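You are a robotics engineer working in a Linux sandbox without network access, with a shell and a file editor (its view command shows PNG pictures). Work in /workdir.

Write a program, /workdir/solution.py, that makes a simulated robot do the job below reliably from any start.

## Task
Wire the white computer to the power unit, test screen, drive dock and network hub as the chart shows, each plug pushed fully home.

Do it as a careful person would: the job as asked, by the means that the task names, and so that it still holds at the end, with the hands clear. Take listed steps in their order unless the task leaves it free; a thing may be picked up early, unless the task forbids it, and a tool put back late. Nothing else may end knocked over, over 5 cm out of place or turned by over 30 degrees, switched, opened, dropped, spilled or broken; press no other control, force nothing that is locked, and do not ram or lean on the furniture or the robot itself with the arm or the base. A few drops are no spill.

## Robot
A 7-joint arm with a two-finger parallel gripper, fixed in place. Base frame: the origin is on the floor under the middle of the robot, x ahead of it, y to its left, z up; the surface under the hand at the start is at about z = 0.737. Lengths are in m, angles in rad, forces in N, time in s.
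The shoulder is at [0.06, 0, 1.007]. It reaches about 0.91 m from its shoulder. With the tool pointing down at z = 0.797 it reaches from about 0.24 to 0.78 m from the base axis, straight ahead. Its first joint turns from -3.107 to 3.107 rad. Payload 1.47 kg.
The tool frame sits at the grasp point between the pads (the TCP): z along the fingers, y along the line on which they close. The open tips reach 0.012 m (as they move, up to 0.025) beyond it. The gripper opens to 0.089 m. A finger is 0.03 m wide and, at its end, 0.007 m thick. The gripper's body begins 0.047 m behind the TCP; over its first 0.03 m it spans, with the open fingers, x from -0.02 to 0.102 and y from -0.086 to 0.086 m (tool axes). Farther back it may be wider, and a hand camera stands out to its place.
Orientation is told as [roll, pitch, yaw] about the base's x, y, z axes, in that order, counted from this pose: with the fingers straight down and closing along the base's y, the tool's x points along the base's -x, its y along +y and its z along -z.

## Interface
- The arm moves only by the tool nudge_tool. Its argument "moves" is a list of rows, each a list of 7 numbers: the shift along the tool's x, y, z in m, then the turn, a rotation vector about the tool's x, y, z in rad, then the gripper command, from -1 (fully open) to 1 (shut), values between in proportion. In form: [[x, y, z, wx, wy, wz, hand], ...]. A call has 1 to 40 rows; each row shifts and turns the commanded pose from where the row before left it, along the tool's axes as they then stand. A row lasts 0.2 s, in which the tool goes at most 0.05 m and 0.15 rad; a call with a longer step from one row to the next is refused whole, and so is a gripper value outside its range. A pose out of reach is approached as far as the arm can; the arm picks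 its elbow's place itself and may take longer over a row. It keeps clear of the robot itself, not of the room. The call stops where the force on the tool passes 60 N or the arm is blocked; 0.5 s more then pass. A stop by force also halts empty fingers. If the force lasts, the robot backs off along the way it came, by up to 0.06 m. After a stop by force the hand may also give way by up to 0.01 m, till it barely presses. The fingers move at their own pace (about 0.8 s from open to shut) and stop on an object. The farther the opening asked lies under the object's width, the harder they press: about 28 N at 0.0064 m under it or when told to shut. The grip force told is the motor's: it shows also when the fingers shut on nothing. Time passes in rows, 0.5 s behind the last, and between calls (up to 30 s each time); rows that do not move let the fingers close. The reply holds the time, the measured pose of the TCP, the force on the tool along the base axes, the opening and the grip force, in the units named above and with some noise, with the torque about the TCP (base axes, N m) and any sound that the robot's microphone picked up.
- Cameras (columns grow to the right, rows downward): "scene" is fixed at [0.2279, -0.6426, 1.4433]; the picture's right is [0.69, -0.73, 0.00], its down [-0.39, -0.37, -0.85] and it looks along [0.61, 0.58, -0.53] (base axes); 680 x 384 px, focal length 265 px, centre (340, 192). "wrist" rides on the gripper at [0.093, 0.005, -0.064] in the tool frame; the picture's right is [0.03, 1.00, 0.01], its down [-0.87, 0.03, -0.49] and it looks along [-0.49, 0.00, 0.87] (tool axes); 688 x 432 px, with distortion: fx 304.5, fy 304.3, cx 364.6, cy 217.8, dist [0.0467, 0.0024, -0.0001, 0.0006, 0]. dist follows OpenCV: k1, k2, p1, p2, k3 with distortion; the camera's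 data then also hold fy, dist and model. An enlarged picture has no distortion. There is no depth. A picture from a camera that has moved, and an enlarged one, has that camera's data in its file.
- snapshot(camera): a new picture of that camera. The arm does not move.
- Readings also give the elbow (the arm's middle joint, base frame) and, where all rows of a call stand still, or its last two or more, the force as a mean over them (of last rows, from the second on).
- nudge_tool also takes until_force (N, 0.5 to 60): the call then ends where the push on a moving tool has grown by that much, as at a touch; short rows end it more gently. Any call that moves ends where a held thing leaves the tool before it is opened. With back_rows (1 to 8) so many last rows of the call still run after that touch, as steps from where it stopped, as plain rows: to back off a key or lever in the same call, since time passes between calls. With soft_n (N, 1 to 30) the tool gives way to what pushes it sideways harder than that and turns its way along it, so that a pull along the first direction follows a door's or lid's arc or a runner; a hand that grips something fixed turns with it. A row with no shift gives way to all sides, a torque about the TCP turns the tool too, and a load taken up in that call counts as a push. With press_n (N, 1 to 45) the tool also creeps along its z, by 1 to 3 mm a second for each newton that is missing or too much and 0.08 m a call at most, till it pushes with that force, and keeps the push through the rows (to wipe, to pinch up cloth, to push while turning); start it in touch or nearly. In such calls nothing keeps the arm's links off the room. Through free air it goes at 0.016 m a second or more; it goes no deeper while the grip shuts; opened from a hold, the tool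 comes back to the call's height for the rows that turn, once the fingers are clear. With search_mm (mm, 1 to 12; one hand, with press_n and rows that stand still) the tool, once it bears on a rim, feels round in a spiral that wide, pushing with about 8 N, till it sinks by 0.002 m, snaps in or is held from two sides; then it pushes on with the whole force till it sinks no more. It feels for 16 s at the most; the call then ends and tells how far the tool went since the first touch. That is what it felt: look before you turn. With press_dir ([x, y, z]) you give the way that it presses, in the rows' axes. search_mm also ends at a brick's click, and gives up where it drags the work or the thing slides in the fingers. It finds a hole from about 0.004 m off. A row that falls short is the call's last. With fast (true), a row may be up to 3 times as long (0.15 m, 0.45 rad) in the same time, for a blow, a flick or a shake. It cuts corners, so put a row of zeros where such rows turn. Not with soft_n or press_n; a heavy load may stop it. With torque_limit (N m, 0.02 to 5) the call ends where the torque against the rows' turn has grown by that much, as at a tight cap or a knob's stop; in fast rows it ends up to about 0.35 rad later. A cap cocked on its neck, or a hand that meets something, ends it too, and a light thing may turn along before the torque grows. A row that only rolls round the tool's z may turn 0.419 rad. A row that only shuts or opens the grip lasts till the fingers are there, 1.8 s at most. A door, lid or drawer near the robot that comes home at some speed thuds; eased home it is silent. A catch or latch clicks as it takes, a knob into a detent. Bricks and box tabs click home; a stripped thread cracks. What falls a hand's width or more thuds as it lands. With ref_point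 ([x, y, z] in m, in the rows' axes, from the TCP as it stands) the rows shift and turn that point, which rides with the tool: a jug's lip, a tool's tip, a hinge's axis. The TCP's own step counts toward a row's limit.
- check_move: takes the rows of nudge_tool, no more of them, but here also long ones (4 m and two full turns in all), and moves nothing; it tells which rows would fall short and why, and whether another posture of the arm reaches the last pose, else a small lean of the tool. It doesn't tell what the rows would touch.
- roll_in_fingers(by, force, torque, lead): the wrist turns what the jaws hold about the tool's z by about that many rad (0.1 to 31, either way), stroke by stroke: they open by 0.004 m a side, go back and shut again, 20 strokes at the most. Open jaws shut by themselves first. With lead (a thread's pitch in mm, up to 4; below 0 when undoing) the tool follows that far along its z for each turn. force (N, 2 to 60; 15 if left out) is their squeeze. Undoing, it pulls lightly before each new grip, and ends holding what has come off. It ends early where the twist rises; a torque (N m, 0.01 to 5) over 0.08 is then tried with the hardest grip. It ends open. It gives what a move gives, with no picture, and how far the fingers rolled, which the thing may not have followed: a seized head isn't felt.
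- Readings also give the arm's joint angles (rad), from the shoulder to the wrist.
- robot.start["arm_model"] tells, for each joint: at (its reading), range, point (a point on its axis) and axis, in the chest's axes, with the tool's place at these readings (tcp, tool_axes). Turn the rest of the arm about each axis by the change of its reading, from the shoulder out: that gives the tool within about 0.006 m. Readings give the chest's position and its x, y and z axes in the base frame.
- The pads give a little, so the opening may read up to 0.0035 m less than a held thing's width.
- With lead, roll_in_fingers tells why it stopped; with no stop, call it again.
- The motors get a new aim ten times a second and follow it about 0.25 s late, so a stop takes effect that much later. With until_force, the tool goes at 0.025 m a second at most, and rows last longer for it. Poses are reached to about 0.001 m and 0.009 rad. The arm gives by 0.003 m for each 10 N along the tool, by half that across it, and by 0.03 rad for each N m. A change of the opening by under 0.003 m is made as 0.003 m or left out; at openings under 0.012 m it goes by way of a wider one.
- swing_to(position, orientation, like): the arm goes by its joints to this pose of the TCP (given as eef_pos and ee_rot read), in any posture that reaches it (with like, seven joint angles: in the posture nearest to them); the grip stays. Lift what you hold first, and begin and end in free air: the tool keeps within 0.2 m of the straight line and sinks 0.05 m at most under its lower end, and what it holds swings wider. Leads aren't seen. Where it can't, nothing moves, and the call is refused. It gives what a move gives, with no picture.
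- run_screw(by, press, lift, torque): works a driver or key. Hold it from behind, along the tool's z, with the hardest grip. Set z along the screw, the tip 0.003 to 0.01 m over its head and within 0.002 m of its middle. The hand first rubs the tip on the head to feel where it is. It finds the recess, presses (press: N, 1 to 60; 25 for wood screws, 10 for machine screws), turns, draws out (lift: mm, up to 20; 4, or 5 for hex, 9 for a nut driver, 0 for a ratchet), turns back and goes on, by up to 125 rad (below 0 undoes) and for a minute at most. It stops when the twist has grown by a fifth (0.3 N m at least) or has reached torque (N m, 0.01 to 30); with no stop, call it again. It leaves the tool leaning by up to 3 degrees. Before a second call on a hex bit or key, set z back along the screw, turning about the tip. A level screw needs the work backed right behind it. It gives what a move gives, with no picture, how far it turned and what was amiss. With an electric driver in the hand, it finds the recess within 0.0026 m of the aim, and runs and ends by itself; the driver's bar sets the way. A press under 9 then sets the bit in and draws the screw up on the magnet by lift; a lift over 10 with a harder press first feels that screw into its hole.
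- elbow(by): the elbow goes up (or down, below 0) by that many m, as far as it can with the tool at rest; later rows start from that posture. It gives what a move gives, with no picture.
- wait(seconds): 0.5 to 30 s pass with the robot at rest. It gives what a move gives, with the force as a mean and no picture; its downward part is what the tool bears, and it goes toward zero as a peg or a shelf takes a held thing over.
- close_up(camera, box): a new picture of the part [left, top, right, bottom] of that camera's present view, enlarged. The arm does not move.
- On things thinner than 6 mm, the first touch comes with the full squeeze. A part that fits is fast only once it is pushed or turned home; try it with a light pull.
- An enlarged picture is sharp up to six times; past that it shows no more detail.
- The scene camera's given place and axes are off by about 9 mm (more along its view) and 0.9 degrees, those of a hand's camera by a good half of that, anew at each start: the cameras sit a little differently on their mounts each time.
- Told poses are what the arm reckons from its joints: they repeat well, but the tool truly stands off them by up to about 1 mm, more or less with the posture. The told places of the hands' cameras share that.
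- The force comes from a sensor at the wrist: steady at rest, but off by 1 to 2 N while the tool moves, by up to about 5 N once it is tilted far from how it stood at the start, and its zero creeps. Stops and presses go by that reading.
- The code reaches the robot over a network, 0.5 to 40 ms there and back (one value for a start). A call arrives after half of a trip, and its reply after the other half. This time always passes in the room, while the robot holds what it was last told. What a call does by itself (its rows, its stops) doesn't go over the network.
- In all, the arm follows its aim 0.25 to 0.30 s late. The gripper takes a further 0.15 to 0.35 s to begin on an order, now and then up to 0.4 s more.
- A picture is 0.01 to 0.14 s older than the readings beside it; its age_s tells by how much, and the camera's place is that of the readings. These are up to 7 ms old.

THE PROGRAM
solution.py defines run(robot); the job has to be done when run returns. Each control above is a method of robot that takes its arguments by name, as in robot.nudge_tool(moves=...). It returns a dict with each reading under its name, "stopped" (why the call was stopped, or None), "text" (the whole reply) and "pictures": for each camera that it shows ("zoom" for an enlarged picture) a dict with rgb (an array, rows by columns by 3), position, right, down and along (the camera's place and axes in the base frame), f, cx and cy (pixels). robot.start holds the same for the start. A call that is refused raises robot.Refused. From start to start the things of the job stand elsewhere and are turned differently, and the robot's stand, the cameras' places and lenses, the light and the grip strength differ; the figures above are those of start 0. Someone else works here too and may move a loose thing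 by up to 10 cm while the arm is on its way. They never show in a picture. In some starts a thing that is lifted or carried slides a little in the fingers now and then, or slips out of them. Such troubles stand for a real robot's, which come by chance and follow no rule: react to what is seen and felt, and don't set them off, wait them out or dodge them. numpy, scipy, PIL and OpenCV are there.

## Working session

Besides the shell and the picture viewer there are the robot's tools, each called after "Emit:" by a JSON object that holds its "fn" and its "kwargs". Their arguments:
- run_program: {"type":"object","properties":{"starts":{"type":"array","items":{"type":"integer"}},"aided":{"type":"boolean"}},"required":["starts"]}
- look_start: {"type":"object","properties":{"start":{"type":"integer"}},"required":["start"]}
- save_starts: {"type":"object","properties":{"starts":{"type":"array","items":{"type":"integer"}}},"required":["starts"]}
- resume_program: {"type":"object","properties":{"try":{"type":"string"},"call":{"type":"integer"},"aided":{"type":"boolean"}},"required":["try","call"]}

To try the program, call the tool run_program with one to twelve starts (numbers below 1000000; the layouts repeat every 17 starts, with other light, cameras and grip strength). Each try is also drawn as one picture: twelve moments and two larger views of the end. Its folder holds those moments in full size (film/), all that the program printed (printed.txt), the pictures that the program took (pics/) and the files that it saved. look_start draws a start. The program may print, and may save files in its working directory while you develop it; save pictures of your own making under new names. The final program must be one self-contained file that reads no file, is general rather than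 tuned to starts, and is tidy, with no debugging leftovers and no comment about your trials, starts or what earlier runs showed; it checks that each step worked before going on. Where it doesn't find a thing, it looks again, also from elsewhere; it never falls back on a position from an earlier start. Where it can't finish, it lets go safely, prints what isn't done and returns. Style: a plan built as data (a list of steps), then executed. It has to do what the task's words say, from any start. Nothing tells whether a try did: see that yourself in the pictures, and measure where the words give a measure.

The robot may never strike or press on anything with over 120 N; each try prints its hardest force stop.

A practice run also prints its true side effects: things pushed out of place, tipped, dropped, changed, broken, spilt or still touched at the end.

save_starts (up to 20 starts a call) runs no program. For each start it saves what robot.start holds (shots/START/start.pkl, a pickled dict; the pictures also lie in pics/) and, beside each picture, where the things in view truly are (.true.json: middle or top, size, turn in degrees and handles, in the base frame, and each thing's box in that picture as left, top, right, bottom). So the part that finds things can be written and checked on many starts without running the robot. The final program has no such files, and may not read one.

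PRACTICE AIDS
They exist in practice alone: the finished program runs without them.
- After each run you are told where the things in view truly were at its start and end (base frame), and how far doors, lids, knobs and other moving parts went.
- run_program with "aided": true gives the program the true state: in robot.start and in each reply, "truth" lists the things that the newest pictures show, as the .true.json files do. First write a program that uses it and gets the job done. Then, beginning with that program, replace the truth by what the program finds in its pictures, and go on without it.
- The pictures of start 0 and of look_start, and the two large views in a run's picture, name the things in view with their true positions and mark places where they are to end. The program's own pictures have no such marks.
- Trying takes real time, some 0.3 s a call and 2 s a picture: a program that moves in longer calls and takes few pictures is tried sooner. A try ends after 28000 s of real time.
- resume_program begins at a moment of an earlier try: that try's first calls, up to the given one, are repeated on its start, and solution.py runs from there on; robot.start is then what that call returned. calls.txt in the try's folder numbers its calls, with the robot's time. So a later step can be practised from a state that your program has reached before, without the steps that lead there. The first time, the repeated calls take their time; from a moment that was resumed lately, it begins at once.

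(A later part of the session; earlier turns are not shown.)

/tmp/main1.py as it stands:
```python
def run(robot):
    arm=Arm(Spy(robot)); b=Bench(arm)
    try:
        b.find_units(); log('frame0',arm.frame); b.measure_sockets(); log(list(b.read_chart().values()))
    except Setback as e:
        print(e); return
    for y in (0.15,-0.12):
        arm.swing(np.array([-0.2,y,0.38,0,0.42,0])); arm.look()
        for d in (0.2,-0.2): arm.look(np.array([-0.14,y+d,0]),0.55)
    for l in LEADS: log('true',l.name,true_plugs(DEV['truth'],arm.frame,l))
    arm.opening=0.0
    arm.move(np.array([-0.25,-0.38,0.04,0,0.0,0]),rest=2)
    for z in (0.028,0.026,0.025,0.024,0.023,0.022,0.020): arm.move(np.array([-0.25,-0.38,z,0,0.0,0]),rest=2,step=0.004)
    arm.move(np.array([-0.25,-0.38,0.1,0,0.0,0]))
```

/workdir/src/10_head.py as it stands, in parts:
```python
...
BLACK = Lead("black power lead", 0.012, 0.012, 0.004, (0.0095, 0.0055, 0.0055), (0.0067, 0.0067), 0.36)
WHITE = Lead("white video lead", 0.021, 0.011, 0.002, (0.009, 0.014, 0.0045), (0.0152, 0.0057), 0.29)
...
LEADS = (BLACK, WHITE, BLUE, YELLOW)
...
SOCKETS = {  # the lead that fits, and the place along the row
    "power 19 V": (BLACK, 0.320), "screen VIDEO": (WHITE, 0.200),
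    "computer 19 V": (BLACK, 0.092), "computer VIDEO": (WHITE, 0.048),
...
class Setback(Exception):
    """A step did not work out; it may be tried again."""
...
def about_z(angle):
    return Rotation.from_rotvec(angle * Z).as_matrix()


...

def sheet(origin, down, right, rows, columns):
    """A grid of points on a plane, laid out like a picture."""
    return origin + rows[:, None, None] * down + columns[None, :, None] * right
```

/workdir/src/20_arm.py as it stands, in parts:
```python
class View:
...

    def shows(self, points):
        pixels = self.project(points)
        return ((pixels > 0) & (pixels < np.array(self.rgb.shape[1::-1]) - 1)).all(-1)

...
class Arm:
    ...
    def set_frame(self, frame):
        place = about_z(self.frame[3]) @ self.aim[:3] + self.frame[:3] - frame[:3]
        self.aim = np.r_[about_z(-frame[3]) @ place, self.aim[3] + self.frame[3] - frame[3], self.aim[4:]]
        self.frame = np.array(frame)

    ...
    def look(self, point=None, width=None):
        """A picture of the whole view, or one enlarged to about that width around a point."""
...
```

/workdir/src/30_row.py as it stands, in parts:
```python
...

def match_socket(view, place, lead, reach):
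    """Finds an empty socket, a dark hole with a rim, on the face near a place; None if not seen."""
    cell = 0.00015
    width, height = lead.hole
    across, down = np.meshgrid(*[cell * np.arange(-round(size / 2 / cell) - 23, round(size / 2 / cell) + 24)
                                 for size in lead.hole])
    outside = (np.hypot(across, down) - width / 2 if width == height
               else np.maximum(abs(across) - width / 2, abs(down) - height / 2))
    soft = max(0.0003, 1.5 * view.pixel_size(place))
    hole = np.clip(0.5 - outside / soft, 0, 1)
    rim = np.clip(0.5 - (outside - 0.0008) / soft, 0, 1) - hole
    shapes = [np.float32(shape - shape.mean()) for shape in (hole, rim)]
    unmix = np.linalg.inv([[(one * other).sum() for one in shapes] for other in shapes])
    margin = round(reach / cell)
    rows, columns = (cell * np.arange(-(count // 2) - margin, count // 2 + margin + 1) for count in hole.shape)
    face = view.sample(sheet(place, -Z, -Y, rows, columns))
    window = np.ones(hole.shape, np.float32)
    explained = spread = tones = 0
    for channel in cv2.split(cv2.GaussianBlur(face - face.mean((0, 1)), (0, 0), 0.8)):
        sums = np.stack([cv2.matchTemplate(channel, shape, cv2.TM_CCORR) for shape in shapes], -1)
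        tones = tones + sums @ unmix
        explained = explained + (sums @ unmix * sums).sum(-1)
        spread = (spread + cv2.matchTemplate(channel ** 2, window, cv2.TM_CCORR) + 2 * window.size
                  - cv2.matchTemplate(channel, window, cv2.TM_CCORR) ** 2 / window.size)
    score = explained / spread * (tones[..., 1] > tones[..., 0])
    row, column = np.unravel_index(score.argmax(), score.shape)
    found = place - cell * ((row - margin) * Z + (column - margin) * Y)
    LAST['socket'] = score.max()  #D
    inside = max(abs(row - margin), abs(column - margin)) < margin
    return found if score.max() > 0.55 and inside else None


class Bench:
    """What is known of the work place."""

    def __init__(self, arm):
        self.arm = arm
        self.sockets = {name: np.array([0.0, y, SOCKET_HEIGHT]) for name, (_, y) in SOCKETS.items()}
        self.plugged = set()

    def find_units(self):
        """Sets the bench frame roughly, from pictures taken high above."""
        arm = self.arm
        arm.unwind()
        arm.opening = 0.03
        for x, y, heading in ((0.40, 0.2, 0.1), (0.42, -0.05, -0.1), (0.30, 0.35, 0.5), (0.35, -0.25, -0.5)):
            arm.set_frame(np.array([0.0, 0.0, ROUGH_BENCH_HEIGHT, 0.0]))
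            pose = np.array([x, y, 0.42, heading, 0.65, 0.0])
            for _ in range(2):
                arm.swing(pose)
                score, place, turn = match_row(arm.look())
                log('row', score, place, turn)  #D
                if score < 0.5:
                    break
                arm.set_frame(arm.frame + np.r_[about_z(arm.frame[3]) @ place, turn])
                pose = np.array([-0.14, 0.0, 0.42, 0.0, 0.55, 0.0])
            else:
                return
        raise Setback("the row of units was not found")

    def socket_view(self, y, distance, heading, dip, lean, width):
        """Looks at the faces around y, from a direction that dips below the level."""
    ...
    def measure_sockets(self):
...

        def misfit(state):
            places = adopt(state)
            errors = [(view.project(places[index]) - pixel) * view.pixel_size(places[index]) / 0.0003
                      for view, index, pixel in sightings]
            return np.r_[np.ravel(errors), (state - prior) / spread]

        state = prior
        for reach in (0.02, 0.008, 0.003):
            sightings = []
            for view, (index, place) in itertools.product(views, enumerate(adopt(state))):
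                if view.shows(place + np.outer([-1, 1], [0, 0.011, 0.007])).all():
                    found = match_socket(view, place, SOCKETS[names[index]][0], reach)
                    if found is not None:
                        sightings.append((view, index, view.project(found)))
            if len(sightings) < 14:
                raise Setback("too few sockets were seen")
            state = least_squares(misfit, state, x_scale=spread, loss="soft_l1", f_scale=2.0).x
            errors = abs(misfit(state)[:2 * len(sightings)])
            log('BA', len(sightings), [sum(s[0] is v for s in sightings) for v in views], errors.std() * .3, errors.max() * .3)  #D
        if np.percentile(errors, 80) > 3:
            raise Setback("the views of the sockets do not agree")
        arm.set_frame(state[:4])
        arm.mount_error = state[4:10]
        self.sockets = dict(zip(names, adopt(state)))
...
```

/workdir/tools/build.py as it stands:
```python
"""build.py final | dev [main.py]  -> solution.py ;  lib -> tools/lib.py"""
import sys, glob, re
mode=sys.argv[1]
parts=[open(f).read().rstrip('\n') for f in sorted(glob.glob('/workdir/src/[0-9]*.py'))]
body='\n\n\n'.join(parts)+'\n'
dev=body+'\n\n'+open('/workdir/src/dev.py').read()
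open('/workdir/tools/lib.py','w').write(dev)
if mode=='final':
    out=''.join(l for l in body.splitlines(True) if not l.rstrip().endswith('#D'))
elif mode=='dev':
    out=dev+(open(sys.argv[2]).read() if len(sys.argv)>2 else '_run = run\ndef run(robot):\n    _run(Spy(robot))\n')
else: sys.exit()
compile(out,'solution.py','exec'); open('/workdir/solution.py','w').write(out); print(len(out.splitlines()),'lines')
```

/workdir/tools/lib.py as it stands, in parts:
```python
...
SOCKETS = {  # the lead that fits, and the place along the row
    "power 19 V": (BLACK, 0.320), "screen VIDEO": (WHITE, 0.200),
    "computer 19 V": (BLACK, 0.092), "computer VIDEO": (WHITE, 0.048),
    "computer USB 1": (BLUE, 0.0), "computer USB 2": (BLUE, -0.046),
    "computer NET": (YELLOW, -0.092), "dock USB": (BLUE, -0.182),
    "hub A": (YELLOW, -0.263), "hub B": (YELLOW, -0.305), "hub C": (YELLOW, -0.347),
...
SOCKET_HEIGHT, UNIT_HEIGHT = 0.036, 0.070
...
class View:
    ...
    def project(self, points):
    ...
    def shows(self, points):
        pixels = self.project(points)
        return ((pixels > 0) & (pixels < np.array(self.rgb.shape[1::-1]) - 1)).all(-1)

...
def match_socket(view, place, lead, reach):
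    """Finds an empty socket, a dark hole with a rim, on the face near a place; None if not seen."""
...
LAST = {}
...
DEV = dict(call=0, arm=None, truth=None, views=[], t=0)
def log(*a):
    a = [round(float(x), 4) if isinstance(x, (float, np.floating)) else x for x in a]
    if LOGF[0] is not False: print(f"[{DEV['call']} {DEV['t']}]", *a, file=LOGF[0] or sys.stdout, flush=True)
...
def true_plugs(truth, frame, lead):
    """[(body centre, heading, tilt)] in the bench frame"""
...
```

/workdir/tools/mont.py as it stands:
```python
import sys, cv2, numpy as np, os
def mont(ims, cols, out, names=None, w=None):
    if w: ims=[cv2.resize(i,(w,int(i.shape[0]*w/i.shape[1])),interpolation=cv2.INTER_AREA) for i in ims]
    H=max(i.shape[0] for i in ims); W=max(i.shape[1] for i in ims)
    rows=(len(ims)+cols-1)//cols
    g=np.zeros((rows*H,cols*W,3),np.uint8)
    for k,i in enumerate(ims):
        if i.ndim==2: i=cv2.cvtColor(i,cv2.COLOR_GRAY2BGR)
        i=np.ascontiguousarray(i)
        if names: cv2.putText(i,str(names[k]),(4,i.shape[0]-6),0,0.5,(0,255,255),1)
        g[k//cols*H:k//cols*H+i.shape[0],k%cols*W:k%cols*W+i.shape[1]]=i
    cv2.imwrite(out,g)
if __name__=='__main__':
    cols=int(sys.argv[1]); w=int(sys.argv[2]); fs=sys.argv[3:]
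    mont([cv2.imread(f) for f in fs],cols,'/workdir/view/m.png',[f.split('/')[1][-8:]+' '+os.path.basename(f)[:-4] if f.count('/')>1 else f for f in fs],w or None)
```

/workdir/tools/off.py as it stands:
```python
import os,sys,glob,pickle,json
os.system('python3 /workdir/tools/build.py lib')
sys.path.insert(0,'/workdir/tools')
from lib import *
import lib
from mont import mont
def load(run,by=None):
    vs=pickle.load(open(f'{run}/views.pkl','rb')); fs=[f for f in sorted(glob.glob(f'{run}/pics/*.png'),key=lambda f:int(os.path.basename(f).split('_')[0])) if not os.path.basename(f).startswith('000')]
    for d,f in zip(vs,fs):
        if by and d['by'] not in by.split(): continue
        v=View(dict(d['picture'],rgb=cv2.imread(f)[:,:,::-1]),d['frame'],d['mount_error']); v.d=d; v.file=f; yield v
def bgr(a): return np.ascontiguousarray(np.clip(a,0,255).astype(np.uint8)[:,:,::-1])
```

```bash
cd /workdir && tail -9 runs/012_start5/log.txt | cut -c1-150; tail -9 runs/012_start14/log.txt | cut -c1-150; cat > /tmp/t3.py <<'E'
from off import *
ims=[]
for v in load('/workdir/runs/012_start0','socket_view'):
    im=bgr(v.rgb); out=[]
    for n,(l,y) in SOCKETS.items():
        p=np.array([0,y,SOCKET_HEIGHT])
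        if v.shows(p):
            cv2.circle(im,v.project(p).astype(int).tolist(),3,(0,0,255),-1)
            f=match_socket(v,p,l,0.02); out.append(round(float(LAST['socket']),2))
            if f is not None: cv2.circle(im,v.project(f).astype(int).tolist(),3,(0,255,0),-1)
    print(out); ims.append(im)
mont(ims,3,'/workdir/view/m.png',w=560)
E
tools/py /tmp/t3.py
```

```text
[34 43.4]    mv run [-0.2502 -0.38    0.0398  0.0019  0.002   0.    ] err [-0.2 -0.  -0.2] F [ 0.4 -0.3 -0.3] w 0.0 q [ 0.3  0.1 -0.6  2.6  0.1  0.5 -
[35 45.2]    mv run [-0.2504 -0.3795  0.0277  0.0019  0.004   0.    ] err [-0.4  0.5 -0.3] F [ 0.  -0.   0.2] w 0.0 q [ 0.3  0.2 -0.5  2.6  0.2  0.4 -
[36 46.4]    mv run [-0.2503 -0.3794  0.026   0.0019  0.004   0.    ] err [-0.3  0.6  0. ] F [ 0.  -0.1  0.2] w 0.0 q [ 0.3  0.2 -0.5  2.6  0.2  0.4 -
[37 47.6]    mv run [-0.2503 -0.3795  0.0249  0.0019  0.004   0.    ] err [-0.3  0.5 -0.1] F [-0.  -0.1  0.2] w 0.0 q [ 0.3  0.2 -0.5  2.6  0.2  0.4 -
[38 48.7]    mv run [-0.2502 -0.3795  0.0248  0.0019  0.002   0.001 ] err [-0.2  0.5  0.8] F [-0.8  0.3  2.9] w 0.0 q [ 0.3  0.2 -0.5  2.6  0.2  0.4 -
[39 49.9]    mv run [-0.2502 -0.3795  0.0248  0.0019 -0.      0.001 ] err [-0.2  0.5  1.8] F [-1.8  0.8  5.8] w 0.0 q [ 0.3  0.2 -0.5  2.6  0.2  0.4 -
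[40 51.1]    mv run [-0.2502 -0.3796  0.0248  0.0019 -0.      0.001 ] err [-0.2  0.4  2.8] F [-2.9  1.4  8.7] w 0.0 q [ 0.3  0.2 -0.5  2.6  0.2  0.4 -
[41 52.3]    mv run [-0.2502 -0.3796  0.0248  0.0019 -0.      0.001 ] err [-0.2  0.4  4.8] F [-5.   2.4 14.4] w 0.0 q [ 0.3  0.2 -0.5  2.6  0.2  0.4 -
[42 53.6]    mv run [-0.25   -0.3797  0.0998 -0.0001 -0.     -0.002 ] err [ 0.   0.3 -0.2] F [-0.3  0.1  0.2] w 0.0 q [ 0.3 -0.1 -0.6  2.5 -0.1  0.7 -
[34 43.5]    mv run [-0.2503 -0.3794  0.0395  0.0005  0.002  -0.002 ] err [-0.3  0.6 -0.5] F [ 0.3 -0.1 -0.3] w 0.0 q [ 0.5 -0.3 -0.9  2.9 -0.5  0.5 -
[35 45.3]    mv run [-0.25   -0.3797  0.0278 -0.0005  0.003  -0.002 ] err [ 0.   0.3 -0.2] F [-0.1  0.1  0.2] w 0.0 q [ 0.5 -0.2 -0.9  2.9 -0.5  0.4 -
[36 46.5]    mv run [-0.2501 -0.3797  0.0256 -0.0005  0.002  -0.002 ] err [-0.1  0.3 -0.4] F [-0.   0.3  0.1] w 0.0 q [ 0.6 -0.2 -0.9  2.9 -0.4  0.4 -
[37 47.6]    mv run [-0.2498 -0.3798  0.0251  0.0005  0.002  -0.002 ] err [0.2 0.2 0.1] F [-0.2  0.1  1.5] w 0.0 q [ 0.6 -0.2 -0.9  2.9 -0.4  0.4 -0.2
[38 48.8]    mv run [-0.2498 -0.3799  0.0252 -0.0005  0.002   0.    ] err [0.2 0.1 1.2] F [-0.9  0.5  3.7] w 0.0 q [ 0.6 -0.2 -0.9  2.9 -0.4  0.4 -0.2
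[39 49.9]    mv run [-0.2498 -0.3799  0.0252 -0.0005 -0.      0.    ] err [0.2 0.1 2.2] F [-2.3  1.   7.5] w 0.0 q [ 0.6 -0.2 -0.9  2.9 -0.4  0.4 -0.2
[40 51.1]    mv run [-0.2498 -0.3799  0.0252 -0.0005 -0.      0.    ] err [0.2 0.1 3.2] F [-3.8  1.6 11.1] w 0.0 q [ 0.6 -0.2 -0.9  2.9 -0.4  0.4 -0.2
[41 52.2]    mv run [-0.2496 -0.38    0.0252  0.0005 -0.      0.    ] err [0.4 0.  5.2] F [-6.6  3.  18.6] w 0.0 q [ 0.6 -0.2 -0.9  2.9 -0.4  0.4 -0.2
[42 53.4]    mv run [-0.2497 -0.3797  0.1004  0.0005  0.003   0.    ] err [0.3 0.3 0.4] F [-0.1  0.1  0.3] w 0.0 q [ 0.4 -0.6 -0.7  2.8 -0.5  0.8 -0.1
[0.98, 0.98, 0.98, 0.98, 0.98]
[0.83, 0.79]
[0.28, 0.25, 0.24, 0.22]
[0.99, 0.96, 0.96, 0.96, 0.97]
[0.25, 0.2, 0.21, 0.22, 0.35]
[0.2, 0.19, 0.17, 0.18, 0.32]
[0.28, 0.26, 0.33, 0.21]
```

View /workdir/view/m.png

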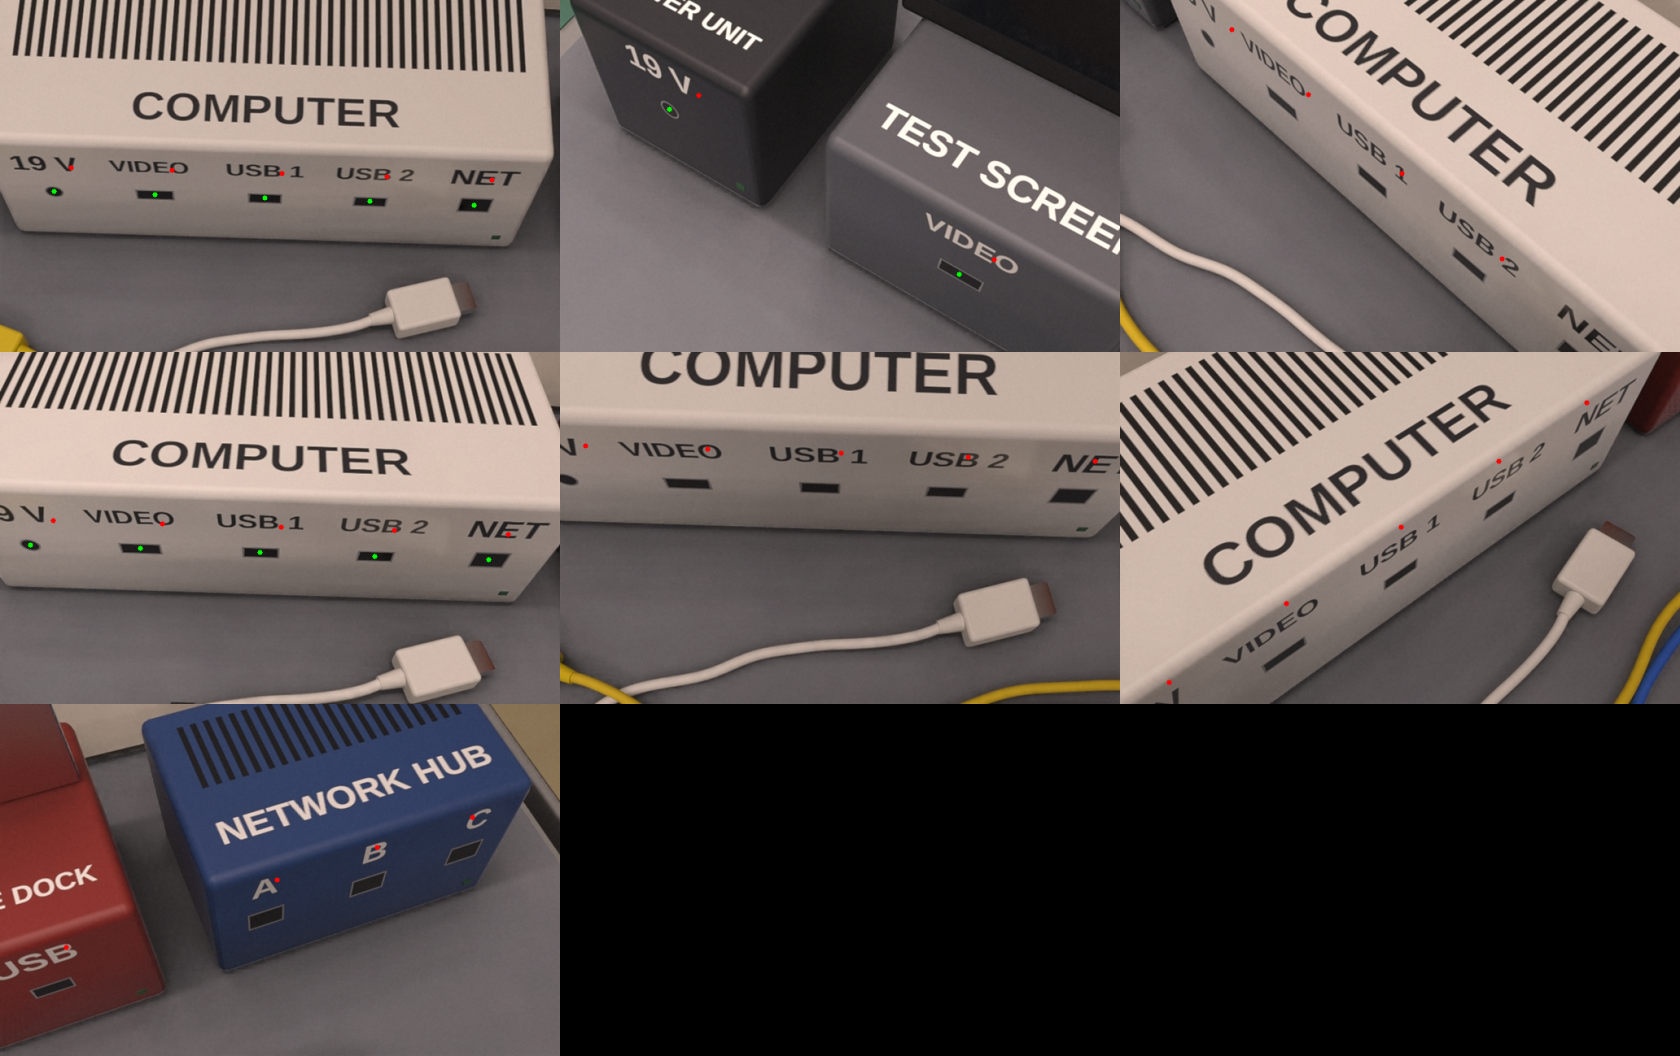

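```bash
cd /workdir && python3 - <<'E'
s=open('src/30_row.py').read()
s=s.replace('''def match_socket(view, place, lead, reach):
    """Finds an empty socket, a dark hole with a rim, on the face near a place; None if not seen."""
    cell = 0.00015
    width, height = lead.hole
    across, down = np.meshgrid(*[cell * np.arange(-round(size / 2 / cell) - 23, round(size / 2 / cell) + 24)
                                 for size in lead.hole])
''','''def socket_likeness(view, place, lead, cell, margin):
    """How well an empty socket, a dark hole with a rim, fits the face at each cell around a place."""
    width, height = lead.hole
    across, down = np.meshgrid(*[around(size / 2 + 0.0035, cell) for size in lead.hole])
''')
s=s.replace('''    margin = round(reach / cell)
    rows, columns = (cell * np.arange(-(count // 2) - margin, count // 2 + margin + 1) for count in hole.shape)
''','''    rows, columns = (around(cell * (count // 2 + margin), cell) for count in hole.shape)
''')
a=s.index("    score = explained / spread"); b=s.index("class Bench")
s=s[:a]+'''    return explained / spread * (tones[..., 1] > tones[..., 0])


def match_sockets(view, places, reach):
    """The common shift along the face at which the named sockets are seen, or None."""
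    cell = max(0.00015, reach / 100)
    margin = round(reach / cell)
    score = np.mean([socket_likeness(view, place, SOCKETS[name][0], cell, margin)
                     for name, place in places.items()], axis=0)
    down, right = np.array(np.unravel_index(score.argmax(), score.shape)) - margin
    LAST['socket'] = score.max()  #D
    if score.max() < 0.55 or max(abs(down), abs(right)) == margin:
        return None
    return -cell * (down * Z + right * Y)


'''+s[b:]
s=s.replace('''                    found = match_socket(view, place, SOCKETS[names[index]][0], reach)
                    if found is not None:
                        sightings.append((view, index, view.project(found)))
            if len(sightings) < 14:
''','''                    shift = match_sockets(view, {names[index]: place}, reach)
                    if shift is not None:
                        sightings.append((view, index, view.project(place + shift)))
            if len(sightings) < needed:
''')
s=s.replace("for reach in (0.02, 0.008, 0.003):","for reach, needed in ((0.02, 5), (0.012, 10), (0.003, 16)):")
s=s.replace('''            else:
                return
        raise Setback("the row''','''            else:
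                view = arm.look(SOCKET_HEIGHT * Z, 0.32)
                shift = match_sockets(view, {name: place for name, place in self.sockets.items()
                                             if name.startswith("computer")}, 0.06)
                log('coarse', shift, LAST['socket'])  #D
                if shift is not None:
                    place = view.cast(SOCKET_HEIGHT * Z + shift, SOCKET_HEIGHT) - SOCKET_HEIGHT * Z
                    arm.set_frame(arm.frame + np.r_[about_z(arm.frame[3]) @ place, 0.0])
                    return
        raise Setback("the row''')
s=s.replace("pose = np.array([-0.14, 0.0, 0.42, 0.0, 0.55, 0.0])","pose = np.array([-0.27, 0.0, 0.36, 0.0, 0.85, 0.0])")
s=s.replace("if score < 0.5:\n","if score < 0.45:\n")
open('src/30_row.py','w').write(s)
s=open('src/10_head.py').read()
s=s.replace('''def sheet(''','''def around(half, step):
    return step * np.arange(-round(half / step), round(half / step) + 1)


def sheet(''')
s=s.replace("(BLACK, 0.320)","(BLACK, 0.3195)").replace("(WHITE, 0.200)","(WHITE, 0.1997)")
open('src/10_head.py','w').write(s)
s=open('src/20_arm.py').read()
s=s.replace('''    def shows(self''','''    def cast(self, points, height):
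        """Where the lines of sight through the points meet a level plane."""
        rays = points - self.place
        return self.place + rays * (height - self.place[2]) / rays[..., 2:]

    def shows(self''')
open('src/20_arm.py','w').write(s)
s=open('/tmp/main1.py').read()
s=s.replace("for z in (0.028,0.026,0.025,0.024,0.023,0.022,0.020)","for z in (0.023,)").replace("    for l in LEADS: log('true',l.name,true_plugs(DEV['truth'],arm.frame,l))\n","")
open('/tmp/main1.py','w').write(s)
E
python3 tools/build.py dev /tmp/main1.py
```

```text
516 lines
```

Emit:
{"fn": "run_program", "kwargs": {"starts": [0,1,2,3,4,6,7,8,9,10,11,12], "aided": true}}

```text
start 0: the program ran to its end; ended at 44 s after 37 calls; force stops 0; side effects: none; picture: runs/013_start0/film.png
truly, at the start (base frame, m): black lead middle [0.476, 0.214, 0.74]; black plug middle [0.589, 0.364, 0.743], turned -45.0 degrees; black plug middle [0.443, 0.024, 0.743], turned -175.0 degrees; yellow lead middle [0.597, 0.097, 0.74]; yellow plug middle [0.649, 0.278, 0.744], turned -32.0 degrees; yellow plug middle [0.569, -0.096, 0.743], turned 165.0 degrees; white lead middle [0.621, 0.245, 0.74]; white plug middle [0.61, 0.409, 0.742], turned 4.0 degrees; white plug middle [0.634, 0.081, 0.742], turned -175.0 degrees; blue lead middle [0.577, 0.085, 0.74]; blue plug middle [0.562, 0.239, 0.742], turned 23.0 degrees; blue plug middle [0.511, -0.046, 0.742], turned 127.0 degrees
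truly, at the end (base frame, m): black lead middle [0.476, 0.214, 0.74]; black plug middle [0.443, 0.024, 0.743], turned -175.0 degrees; yellow lead middle [0.597, 0.097, 0.74]; yellow plug middle [0.569, -0.096, 0.743], turned 165.0 degrees; white lead middle [0.621, 0.245, 0.74]; white plug middle [0.61, 0.409, 0.742], turned 4.0 degrees; white plug middle [0.634, 0.081, 0.742], turned -175.0 degrees; blue lead middle [0.577, 0.085, 0.74]; blue plug middle [0.511, -0.046, 0.742], turned 127.0 degrees; cream top shell middle [0.447, -0.366, 0.742], turned -120.0 degrees; blue circuit board middle [0.579, -0.466, 0.757], turned -86.0 degrees; rib rest middle [0.579, -0.469, 0.742], turned -86.0 degrees; keypad case middle [0.485, -0.521, 0.745], turned -131.0 degrees

start 1: the program ran to its end; ended at 47 s after 37 calls; force stops 0; side effects: none; picture: runs/013_start1/film.png
truly, at the start (base frame, m): black lead middle [0.402, 0.252, 0.739]; black plug middle [0.359, 0.437, 0.742], turned -4.0 degrees; black plug middle [0.451, 0.072, 0.742], turned -168.0 degrees; yellow lead middle [0.497, 0.181, 0.739]; yellow plug middle [0.469, 0.37, 0.742], turned 35.0 degrees; yellow plug middle [0.504, -0.016, 0.742], turned -174.0 degrees; white lead middle [0.538, 0.326, 0.74]; white plug middle [0.519, 0.487, 0.741], turned 24.0 degrees; white plug middle [0.532, 0.162, 0.744], turned 178.0 degrees; blue lead middle [0.547, 0.154, 0.739]; blue plug middle [0.513, 0.31, 0.741], turned 13.0 degrees; blue plug middle [0.574, -0.002, 0.741], turned -172.0 degrees; blue circuit board middle [0.706, -0.184, 0.756], turned -119.0 degrees; rib rest middle [0.704, -0.187, 0.741], turned -119.0 degrees; cream top shell middle [0.592, -0.306, 0.741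], turned -111.0 degrees
truly, at the end (base frame, m): black lead middle [0.402, 0.252, 0.739]; black plug middle [0.359, 0.437, 0.742], turned -4.0 degrees; black plug middle [0.451, 0.072, 0.742], turned -168.0 degrees; yellow lead middle [0.497, 0.181, 0.739]; yellow plug middle [0.469, 0.37, 0.742], turned 35.0 degrees; yellow plug middle [0.504, -0.016, 0.742], turned -174.0 degrees; white lead middle [0.538, 0.326, 0.74]; white plug middle [0.519, 0.487, 0.741], turned 24.0 degrees; white plug middle [0.532, 0.162, 0.744], turned 178.0 degrees; blue lead middle [0.547, 0.154, 0.739]; blue plug middle [0.513, 0.31, 0.741], turned 13.0 degrees; blue plug middle [0.574, -0.002, 0.741], turned -172.0 degrees; cream top shell middle [0.592, -0.306, 0.741], turned -111.0 degrees; blue circuit board middle [0.706, -0.184, 0.756], turned -119.0 degrees; rib rest middle [0.704, -0.187, 0.741], turned -119.0 degrees

start 2: the program ran to its end; ended at 49 s after 37 calls; force stops 0; side effects: none; picture: runs/013_start2/film.png
truly, at the start (base frame, m): black lead middle [0.404, 0.33, 0.739]; black plug middle [0.485, 0.158, 0.741], turned -133.0 degrees; yellow lead middle [0.384, 0.195, 0.739]; yellow plug middle [0.447, 0.377, 0.748], turned -29.0 degrees; yellow plug middle [0.363, 0.0, 0.742], turned 178.0 degrees; white lead middle [0.458, 0.501, 0.738]; white plug middle [0.545, 0.605, 0.741], turned -70.0 degrees; white plug middle [0.478, 0.352, 0.741], turned -142.0 degrees; blue lead middle [0.533, 0.152, 0.738]; blue plug middle [0.554, 0.307, 0.74], turned 2.0 degrees; blue plug middle [0.458, 0.023, 0.74], turned 131.0 degrees; contact cleaner can middle [0.757, -0.088, 0.823], turned -151.0 degrees
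truly, at the end (base frame, m): black lead middle [0.404, 0.33, 0.739]; black plug middle [0.485, 0.158, 0.741], turned -133.0 degrees; yellow lead middle [0.384, 0.195, 0.739]; yellow plug middle [0.447, 0.377, 0.748], turned -29.0 degrees; yellow plug middle [0.363, 0.0, 0.742], turned 178.0 degrees; white lead middle [0.458, 0.501, 0.738]; blue lead middle [0.533, 0.152, 0.738]; blue plug middle [0.458, 0.023, 0.74], turned 131.0 degrees; cream top shell middle [0.46, -0.352, 0.74], turned -67.0 degrees; blue circuit board middle [0.602, -0.273, 0.756], turned -119.0 degrees; rib rest middle [0.601, -0.275, 0.74], turned -119.0 degrees; contact cleaner can middle [0.757, -0.088, 0.823], turned -151.0 degrees; keypad case middle [0.529, -0.516, 0.743], turned -127.0 degrees

start 3: the program ran to its end; ended at 46 s after 37 calls; force stops 0; side effects: none; picture: runs/013_start3/film.png
truly, at the start (base frame, m): black lead middle [0.551, 0.27, 0.739]; black plug middle [0.465, 0.441, 0.742], turned 52.0 degrees; black plug middle [0.552, 0.08, 0.742], turned 164.0 degrees; yellow lead middle [0.5, 0.178, 0.739]; yellow plug middle [0.464, 0.363, 0.742], turned 30.0 degrees; yellow plug middle [0.438, 0.007, 0.742], turned 141.0 degrees; white lead middle [0.515, 0.428, 0.74]; white plug middle [0.496, 0.59, 0.741], turned 13.0 degrees; white plug middle [0.535, 0.265, 0.742], turned -172.0 degrees; blue lead middle [0.605, 0.14, 0.739]; blue plug middle [0.587, 0.299, 0.741], turned 10.0 degrees; blue plug middle [0.604, -0.018, 0.741], turned 176.0 degrees; cream top shell middle [0.483, -0.365, 0.741], turned -116.0 degrees; blue circuit board middle [0.661, -0.307, 0.756], turned -117.0 degrees; rib rest middle [0.66, -0.31, 0.741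], turned -117.0 degrees
truly, at the end (base frame, m): black lead middle [0.551, 0.27, 0.739]; black plug middle [0.465, 0.441, 0.742], turned 52.0 degrees; black plug middle [0.552, 0.08, 0.742], turned 164.0 degrees; yellow lead middle [0.5, 0.178, 0.739]; yellow plug middle [0.464, 0.363, 0.742], turned 30.0 degrees; yellow plug middle [0.438, 0.007, 0.742], turned 141.0 degrees; white lead middle [0.515, 0.428, 0.74]; white plug middle [0.496, 0.59, 0.741], turned 13.0 degrees; white plug middle [0.535, 0.265, 0.742], turned -172.0 degrees; blue lead middle [0.605, 0.14, 0.739]; blue plug middle [0.587, 0.299, 0.741], turned 10.0 degrees; blue plug middle [0.604, -0.018, 0.741], turned 176.0 degrees; cream top shell middle [0.483, -0.365, 0.741], turned -116.0 degrees; blue circuit board middle [0.661, -0.307, 0.756], turned -117.0 degrees; keypad case middle [0.529, -0.518, 0.744], turned -60.0 degrees

start 4: the program ran to its end; ended at 46 s after 37 calls; force stops 0; side effects: none; picture: runs/013_start4/film.png
truly, at the start (base frame, m): black lead middle [0.335, 0.311, 0.731]; black plug middle [0.417, 0.43, 0.737], turned -91.0 degrees; black plug middle [0.367, 0.125, 0.737], turned -163.0 degrees; yellow lead middle [0.331, -0.035, 0.728]; yellow plug middle [0.411, 0.121, 0.738], turned -52.0 degrees; yellow plug middle [0.381, -0.205, 0.738], turned -128.0 degrees; white lead middle [0.442, 0.15, 0.734]; white plug middle [0.42, 0.312, 0.737], turned 10.0 degrees; white plug middle [0.447, -0.012, 0.737], turned 175.0 degrees; blue lead middle [0.529, 0.08, 0.734]; blue plug middle [0.514, 0.235, 0.736], turned 24.0 degrees; blue plug middle [0.52, -0.073, 0.736], turned 152.0 degrees; contact cleaner can middle [0.787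, 0.419, 0.819], turned 116.0 degrees; scrap tray middle [0.602, 0.619, 0.744], turned -129.0 degrees
truly, at the end (base frame, m): black lead middle [0.335, 0.311, 0.731]; black plug middle [0.417, 0.43, 0.737], turned -91.0 degrees; black plug middle [0.367, 0.125, 0.737], turned -163.0 degrees; yellow lead middle [0.331, -0.035, 0.728]; yellow plug middle [0.411, 0.121, 0.738], turned -52.0 degrees; yellow plug middle [0.381, -0.205, 0.738], turned -128.0 degrees; white lead middle [0.442, 0.15, 0.734]; white plug middle [0.42, 0.312, 0.737], turned 10.0 degrees; white plug middle [0.447, -0.012, 0.737], turned 175.0 degrees; blue lead middle [0.529, 0.08, 0.734]; blue plug middle [0.514, 0.235, 0.736], turned 24.0 degrees; blue plug middle [0.52, -0.073, 0.736], turned 152.0 degrees; cream top shell middle [0.46, -0.386, 0.736], turned -146.0 degrees; blue circuit board middle [0.618, -0.368, 0.751], turned -41.0 degrees; rib rest middle [0.62, -0.37, 0.736], turned -41.0 degrees; keypad case middle [0.628, -0.585, 0.739], turned -117.0 degrees

start 6: the program ran to its end; ended at 47 s after 37 calls; force stops 0; side effects: none; picture: runs/013_start6/film.png
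truly, at the start (base frame, m): black lead middle [0.412, 0.218, 0.735]; black plug middle [0.426, 0.412, 0.738], turned 11.0 degrees; black plug middle [0.367, 0.026, 0.738], turned 169.0 degrees; yellow lead middle [0.421, 0.037, 0.735]; yellow plug middle [0.463, 0.229, 0.739], turned -11.0 degrees; yellow plug middle [0.373, -0.154, 0.739], turned 166.0 degrees; white lead middle [0.49, 0.331, 0.735]; white plug middle [0.486, 0.482, 0.738], turned 30.0 degrees; white plug middle [0.52, 0.173, 0.738], turned -160.0 degrees; blue lead middle [0.546, 0.044, 0.735]; blue plug middle [0.571, 0.197, 0.737], turned 13.0 degrees; blue plug middle [0.469, -0.088, 0.737], turned 130.0 degrees; wiring chart middle [0.859, 0.111, 0.859], turned -84.0 degrees
truly, at the end (base frame, m): black lead middle [0.412, 0.218, 0.735]; black plug middle [0.367, 0.026, 0.738], turned 169.0 degrees; yellow lead middle [0.421, 0.037, 0.735]; yellow plug middle [0.373, -0.154, 0.739], turned 166.0 degrees; blue lead middle [0.546, 0.044, 0.735]; blue plug middle [0.469, -0.088, 0.737], turned 130.0 degrees; cream top shell middle [0.446, -0.429, 0.737], turned -86.0 degrees; rib rest middle [0.593, -0.441, 0.737], turned -45.0 degrees

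start 7: the program ran to its end; ended at 46 s after 37 calls; force stops 0; side effects: none; picture: runs/013_start7/film.png
truly, at the start (base frame, m): black lead middle [0.466, 0.376, 0.75]; black plug middle [0.406, 0.561, 0.753], turned 32.0 degrees; black plug middle [0.455, 0.181, 0.753], turned 168.0 degrees; yellow lead middle [0.555, 0.206, 0.752]; yellow plug middle [0.606, 0.387, 0.753], turned 5.0 degrees; yellow plug middle [0.431, 0.062, 0.753], turned 140.0 degrees; white lead middle [0.55, 0.33, 0.75]; white plug middle [0.494, 0.485, 0.752], turned 20.0 degrees; white plug middle [0.606, 0.176, 0.752], turned -160.0 degrees; blue lead middle [0.593, 0.136, 0.75]; blue plug middle [0.586, 0.295, 0.753], turned -2.0 degrees; blue plug middle [0.611, -0.022, 0.752], turned -173.0 degrees
truly, at the end (base frame, m): black lead middle [0.466, 0.376, 0.75]; black plug middle [0.406, 0.561, 0.753], turned 32.0 degrees; black plug middle [0.455, 0.181, 0.753], turned 168.0 degrees; yellow lead middle [0.555, 0.206, 0.752]; yellow plug middle [0.606, 0.387, 0.753], turned 5.0 degrees; yellow plug middle [0.431, 0.062, 0.753], turned 140.0 degrees; white lead middle [0.55, 0.33, 0.75]; white plug middle [0.494, 0.485, 0.752], turned 20.0 degrees; white plug middle [0.606, 0.176, 0.752], turned -160.0 degrees; blue lead middle [0.593, 0.136, 0.75]; blue plug middle [0.586, 0.295, 0.753], turned -2.0 degrees; blue plug middle [0.611, -0.022, 0.752], turned -173.0 degrees; cream top shell middle [0.589, -0.409, 0.752], turned -82.0 degrees; blue circuit board middle [0.768, -0.33, 0.767], turned -54.0 degrees; rib rest middle [0.77, -0.333, 0.752], turned -54.0 degrees; keypad case middle [0.69, -0.529, 0.755], turned -85.0 degrees

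start 8: the program ran to its end; ended at 47 s after 37 calls; force stops 0; side effects: none; picture: runs/013_start8/film.png
truly, at the start (base frame, m): black lead middle [0.52, 0.283, 0.75]; black plug middle [0.581, 0.447, 0.753], turned -49.0 degrees; black plug middle [0.53, 0.089, 0.753], turned -174.0 degrees; yellow lead middle [0.362, 0.237, 0.747]; yellow plug middle [0.417, 0.415, 0.754], turned -38.0 degrees; yellow plug middle [0.392, 0.048, 0.754], turned -151.0 degrees; white lead middle [0.478, 0.395, 0.75]; white plug middle [0.518, 0.547, 0.753], turned -24.0 degrees; white plug middle [0.497, 0.235, 0.753], turned -165.0 degrees; blue lead middle [0.586, 0.087, 0.75]; blue plug middle [0.588, 0.246, 0.752], turned 6.0 degrees; blue plug middle [0.562, -0.071, 0.752], turned 169.0 degrees
truly, at the end (base frame, m): black lead middle [0.52, 0.283, 0.75]; black plug middle [0.53, 0.089, 0.753], turned -174.0 degrees; yellow lead middle [0.362, 0.237, 0.747]; yellow plug middle [0.392, 0.048, 0.754], turned -151.0 degrees; blue lead middle [0.586, 0.087, 0.75]; blue plug middle [0.588, 0.246, 0.752], turned 6.0 degrees; blue plug middle [0.562, -0.071, 0.752], turned 169.0 degrees; cream top shell middle [0.458, -0.33, 0.752], turned -80.0 degrees; keypad case middle [0.529, -0.445, 0.755], turned -113.0 degrees; blue circuit board middle [0.676, -0.336, 0.767], turned -96.0 degrees; rib rest middle [0.676, -0.34, 0.752], turned -96.0 degrees

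start 9: the program ran to its end; ended at 47 s after 37 calls; force stops 0; side effects: none; picture: runs/013_start9/film.png
truly, at the start (base frame, m): black lead middle [0.464, 0.204, 0.747]; black plug middle [0.506, 0.393, 0.748], turned -23.0 degrees; black plug middle [0.471, 0.006, 0.748], turned -175.0 degrees; yellow lead middle [0.451, 0.016, 0.745]; yellow plug middle [0.514, 0.197, 0.749], turned -4.0 degrees; yellow plug middle [0.412, -0.176, 0.749], turned 176.0 degrees; white lead middle [0.567, 0.234, 0.745]; white plug middle [0.561, 0.396, 0.748], turned 2.0 degrees; white plug middle [0.542, 0.081, 0.748], turned 154.0 degrees; blue lead middle [0.583, -0.002, 0.745]; blue plug middle [0.647, 0.136, 0.747], turned -7.0 degrees; blue plug middle [0.477, -0.108, 0.747], turned 135.0 degrees
truly, at the end (base frame, m): black lead middle [0.464, 0.204, 0.747]; black plug middle [0.471, 0.006, 0.748], turned -175.0 degrees; yellow lead middle [0.451, 0.016, 0.745]; yellow plug middle [0.412, -0.176, 0.749], turned 176.0 degrees; white lead middle [0.567, 0.234, 0.745]; white plug middle [0.542, 0.081, 0.748], turned 154.0 degrees; blue lead middle [0.583, -0.002, 0.745]; blue plug middle [0.647, 0.136, 0.747], turned -7.0 degrees; blue plug middle [0.477, -0.108, 0.747], turned 135.0 degrees; cream top shell middle [0.465, -0.383, 0.747], turned -104.0 degrees; blue circuit board middle [0.549, -0.487, 0.762], turned -94.0 degrees; rib rest middle [0.549, -0.49, 0.748], turned -94.0 degrees

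start 10: the program ran to its end; ended at 45 s after 37 calls; force stops 0; side effects: none; picture: runs/013_start10/film.png
truly, at the start (base frame, m): black lead middle [0.417, 0.414, 0.736]; black plug middle [0.415, 0.22, 0.739], turned 167.0 degrees; yellow lead middle [0.492, 0.252, 0.736]; yellow plug middle [0.598, 0.406, 0.739], turned -52.0 degrees; yellow plug middle [0.43, 0.067, 0.739], turned 164.0 degrees; white lead middle [0.47, 0.38, 0.736]; white plug middle [0.484, 0.544, 0.738], turned -3.0 degrees; white plug middle [0.461, 0.215, 0.738], turned 180.0 degrees; blue lead middle [0.503, 0.102, 0.736]; blue plug middle [0.566, 0.246, 0.738], turned -23.0 degrees; blue plug middle [0.499, -0.041, 0.738], turned -143.0 degrees
truly, at the end (base frame, m): black plug middle [0.415, 0.22, 0.739], turned 167.0 degrees; yellow lead middle [0.492, 0.252, 0.736]; yellow plug middle [0.598, 0.406, 0.739], turned -52.0 degrees; yellow plug middle [0.43, 0.067, 0.739], turned 164.0 degrees; white plug middle [0.461, 0.215, 0.738], turned 180.0 degrees; blue lead middle [0.503, 0.102, 0.736]; blue plug middle [0.566, 0.246, 0.738], turned -23.0 degrees; blue plug middle [0.499, -0.041, 0.738], turned -143.0 degrees; cream top shell middle [0.45, -0.327, 0.738], turned -76.0 degrees; blue circuit board middle [0.627, -0.228, 0.754], turned -102.0 degrees; rib rest middle [0.626, -0.231, 0.738], turned -102.0 degrees

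start 11: the program ran to its end; ended at 49 s after 37 calls; force stops 0; side effects: none; picture: runs/013_start11/film.png
truly, at the start (base frame, m): black lead middle [0.433, 0.282, 0.748]; black plug middle [0.403, 0.479, 0.751], turned 9.0 degrees; black plug middle [0.464, 0.084, 0.751], turned -171.0 degrees; yellow lead middle [0.417, 0.16, 0.748]; yellow plug middle [0.384, 0.35, 0.751], turned 21.0 degrees; yellow plug middle [0.376, -0.025, 0.751], turned 155.0 degrees; white lead middle [0.53, 0.276, 0.748]; white plug middle [0.508, 0.439, 0.75], turned 3.0 degrees; white plug middle [0.54, 0.113, 0.75], turned -179.0 degrees; blue lead middle [0.517, 0.043, 0.747]; blue plug middle [0.492, 0.194, 0.75], turned 23.0 degrees; blue plug middle [0.457, -0.088, 0.75], turned 135.0 degrees
truly, at the end (base frame, m): black plug middle [0.464, 0.084, 0.751], turned -171.0 degrees; yellow lead middle [0.417, 0.16, 0.748]; yellow plug middle [0.376, -0.025, 0.751], turned 155.0 degrees; white plug middle [0.54, 0.113, 0.75], turned -179.0 degrees; blue lead middle [0.517, 0.043, 0.747]; blue plug middle [0.457, -0.088, 0.75], turned 135.0 degrees; cream top shell middle [0.463, -0.417, 0.75], turned -59.0 degrees; blue circuit board middle [0.592, -0.379, 0.765], turned -115.0 degrees; rib rest middle [0.59, -0.382, 0.75], turned -115.0 degrees

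start 12: the program ran to its end; ended at 47 s after 37 calls; force stops 0; side effects: none; picture: runs/013_start12/film.png
truly, at the start (base frame, m): black lead middle [0.387, 0.296, 0.74]; black plug middle [0.402, 0.489, 0.743], turned -17.0 degrees; black plug middle [0.396, 0.097, 0.743], turned 179.0 degrees; yellow lead middle [0.392, 0.232, 0.744]; yellow plug middle [0.41, 0.419, 0.744], turned -19.0 degrees; yellow plug middle [0.438, 0.044, 0.744], turned -161.0 degrees; white lead middle [0.503, 0.306, 0.74]; white plug middle [0.511, 0.47, 0.743], turned -4.0 degrees; white plug middle [0.512, 0.144, 0.743], turned -160.0 degrees; blue lead middle [0.48, 0.125, 0.74]; blue plug middle [0.456, 0.282, 0.742], turned 9.0 degrees; blue plug middle [0.5, -0.033, 0.742], turned -176.0 degrees
truly, at the end (base frame, m): black lead middle [0.387, 0.296, 0.74]; black plug middle [0.402, 0.489, 0.743], turned -17.0 degrees; black plug middle [0.396, 0.097, 0.743], turned 179.0 degrees; yellow lead middle [0.392, 0.232, 0.744]; yellow plug middle [0.41, 0.419, 0.744], turned -19.0 degrees; yellow plug middle [0.438, 0.044, 0.744], turned -161.0 degrees; white lead middle [0.503, 0.306, 0.74]; white plug middle [0.511, 0.47, 0.743], turned -4.0 degrees; white plug middle [0.512, 0.144, 0.743], turned -160.0 degrees; blue lead middle [0.48, 0.125, 0.74]; blue plug middle [0.456, 0.282, 0.742], turned 9.0 degrees; blue plug middle [0.5, -0.033, 0.742], turned -176.0 degrees; cream top shell middle [0.482, -0.4, 0.742], turned -87.0 degrees; blue circuit board middle [0.618, -0.336, 0.757], turned -65.0 degrees; rib rest middle [0.619, -0.339, 0.742], turned -65.0 degrees; keypad case middle [0.576, -0.498, 0.745], turned -43.0 degrees
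```

```bash
cd /workdir; for d in runs/013_*; do echo $d $(grep -h ' row ' $d/log.txt | cut -d' ' -f4) $(grep -h coarse $d/log.txt | cut -d' ' -f3-) $(grep -h ' BA ' $d/log.txt | cut -d' ' -f4) $(grep -h ' BA ' $d/log.txt | tail -1| awk '{print $(NF-1)}') $(grep -h ' chart ' $d/log.txt | cut -d' ' -f4-9) touch $(tail -2 $d/log.txt | head -1 | cut -c38-46) $(grep -c 'STOP\|refused' $d/log.txt);  grep -h '] frame ' $d/log.txt | cut -d' ' -f3-; done
```

```text
runs/013_start0 0.7875 0.7985 coarse [-0. 0.0072 -0.0084] 0.8755 28 28 28 0.073 Counter({('computer USB 2', 'hub B'): 61}) touch 0.0236 0
frame [0.68261, 0.14521, 0.73754, -0.19819] mount [-0.00362, -0.00525, -0.00301, -0.00497, 0.00077, -0.00556] 
runs/013_start1 0.6879 0.7676 coarse [-0. 0.0084 -0.0042] 0.8508 27 28 28 0.1316 Counter({('computer USB 2', 'hub B'): 41}) touch 0.0229 - 0
frame [0.5855, 0.31763, 0.73762, 0.2305] mount [-0.0013, 0.00469, 0.00036, -0.00072, -0.00332, -0.00548] 
runs/013_start10 0.6638 0.7306 coarse [-0. 0.0108 -0.0048] 0.8604 25 28 28 0.0563 Counter({('computer USB 2', 'hub B'): 47}) touch 0.0232 0
frame [0.60641, 0.28247, 0.73439, -0.02545] mount [-0.00206, 0.00081, -0.00144, 0.00876, -0.00341, -0.00207] 
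runs/013_start11 0.6965 0.7923 coarse [-0. 0.0132 -0.003 ] 0.6611 24 24 23 0.049 Counter({('computer USB 2', 'hub B'): 58}) touch 0.0259 0
frame [0.58646, 0.16341, 0.74337, 0.00538] mount [0.00206, 0.00381, -0.00143, 0.00106, 0.00309, 0.00608] 
runs/013_start12 0.728 0.7961 coarse [-0. 0.0126 -0.006 ] 0.6729 24 24 24 0.0361 Counter({('computer USB 2', 'hub B'): 57}) touch 0.0246 0
frame [0.60929, 0.20017, 0.73728, -0.0624] mount [0.00032, -0.00041, 0.00523, 0.00114, -0.00168, 0.00637] 
runs/013_start2 0.7089 0.7897 coarse [-0. 0.0078 -0.0006] 0.7684 28 29 29 0.2499 Counter({('computer USB 2', 'hub B'): 64}) touch 0.0228 0
frame [0.60823, 0.25246, 0.73691, -0.02324] mount [-0.00074, -0.00174, -0.00743, -0.00831, -0.0067, -0.00991] 
runs/013_start3 0.7507 0.7716 coarse [-0. 0.0096 -0.0036] 0.8104 28 29 29 0.0359 Counter({('computer USB 2', 'hub B'): 63}) touch 0.0239 - 0
frame [0.64475, 0.23872, 0.736, -0.05199] mount [0.00258, 0.00579, -0.00402, 0.00981, 0.00662, 0.00397] 
runs/013_start4 0.7046 0.7905 coarse [-0. 0.0096 -0.0054] 0.8765 26 29 29 0.0594 Counter({('computer USB 2', 'hub B'): 58}) touch 0.0249 0
frame [0.61338, 0.13461, 0.73056, -0.00811] mount [-0.00603, 0.00449, 0.0026, -0.00537, -0.00749, 0.00072] 
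runs/013_start6 0.7381 0.7851 coarse [-0. 0.0066 -0.0084] 0.8345 23 30 30 0.0456 Counter({('computer USB 2', 'hub B'): 60, touch 0.024 0
frame [0.62839, 0.16385, 0.73275, -0.04816] mount [0.0001, -1e-05, -0.00824, 0.00817, 0.00531, -0.01368] 
runs/013_start7 0.7573 0.7716 coarse [-0. 0.0096 -0.0096] 0.6657 27 26 26 0.0605 Counter({('computer USB 2', 'hub B'): 56, touch 0.0248 0
frame [0.65589, 0.2242, 0.74596, 0.08906] mount [-0.00466, -0.00156, -0.00447, 0.00996, -0.00087, -0.00582] 
runs/013_start8 0.698 0.7442 coarse [-0. 0.0102 -0.0066] 0.7051 23 23 23 0.0447 Counter({('computer USB 2', 'hub B'): 56}) touch 0.0253 - 0
frame [0.63663, 0.23512, 0.7464, -0.07749] mount [0.00165, -0.00259, -0.00266, 0.00867, 0.00276, 0.00218] 
runs/013_start9 0.7308 0.7428 coarse [-0. 0.012 -0.0066] 0.6872 25 27 27 0.0338 Counter({('computer USB 2', 'hub B'): 58}) touch 0.0237 - 0
frame [0.65452, 0.09924, 0.74299, -0.24377] mount [0.00118, 0.00276, -0.00514, -0.01008, 0.01006, 0.00286] 
```

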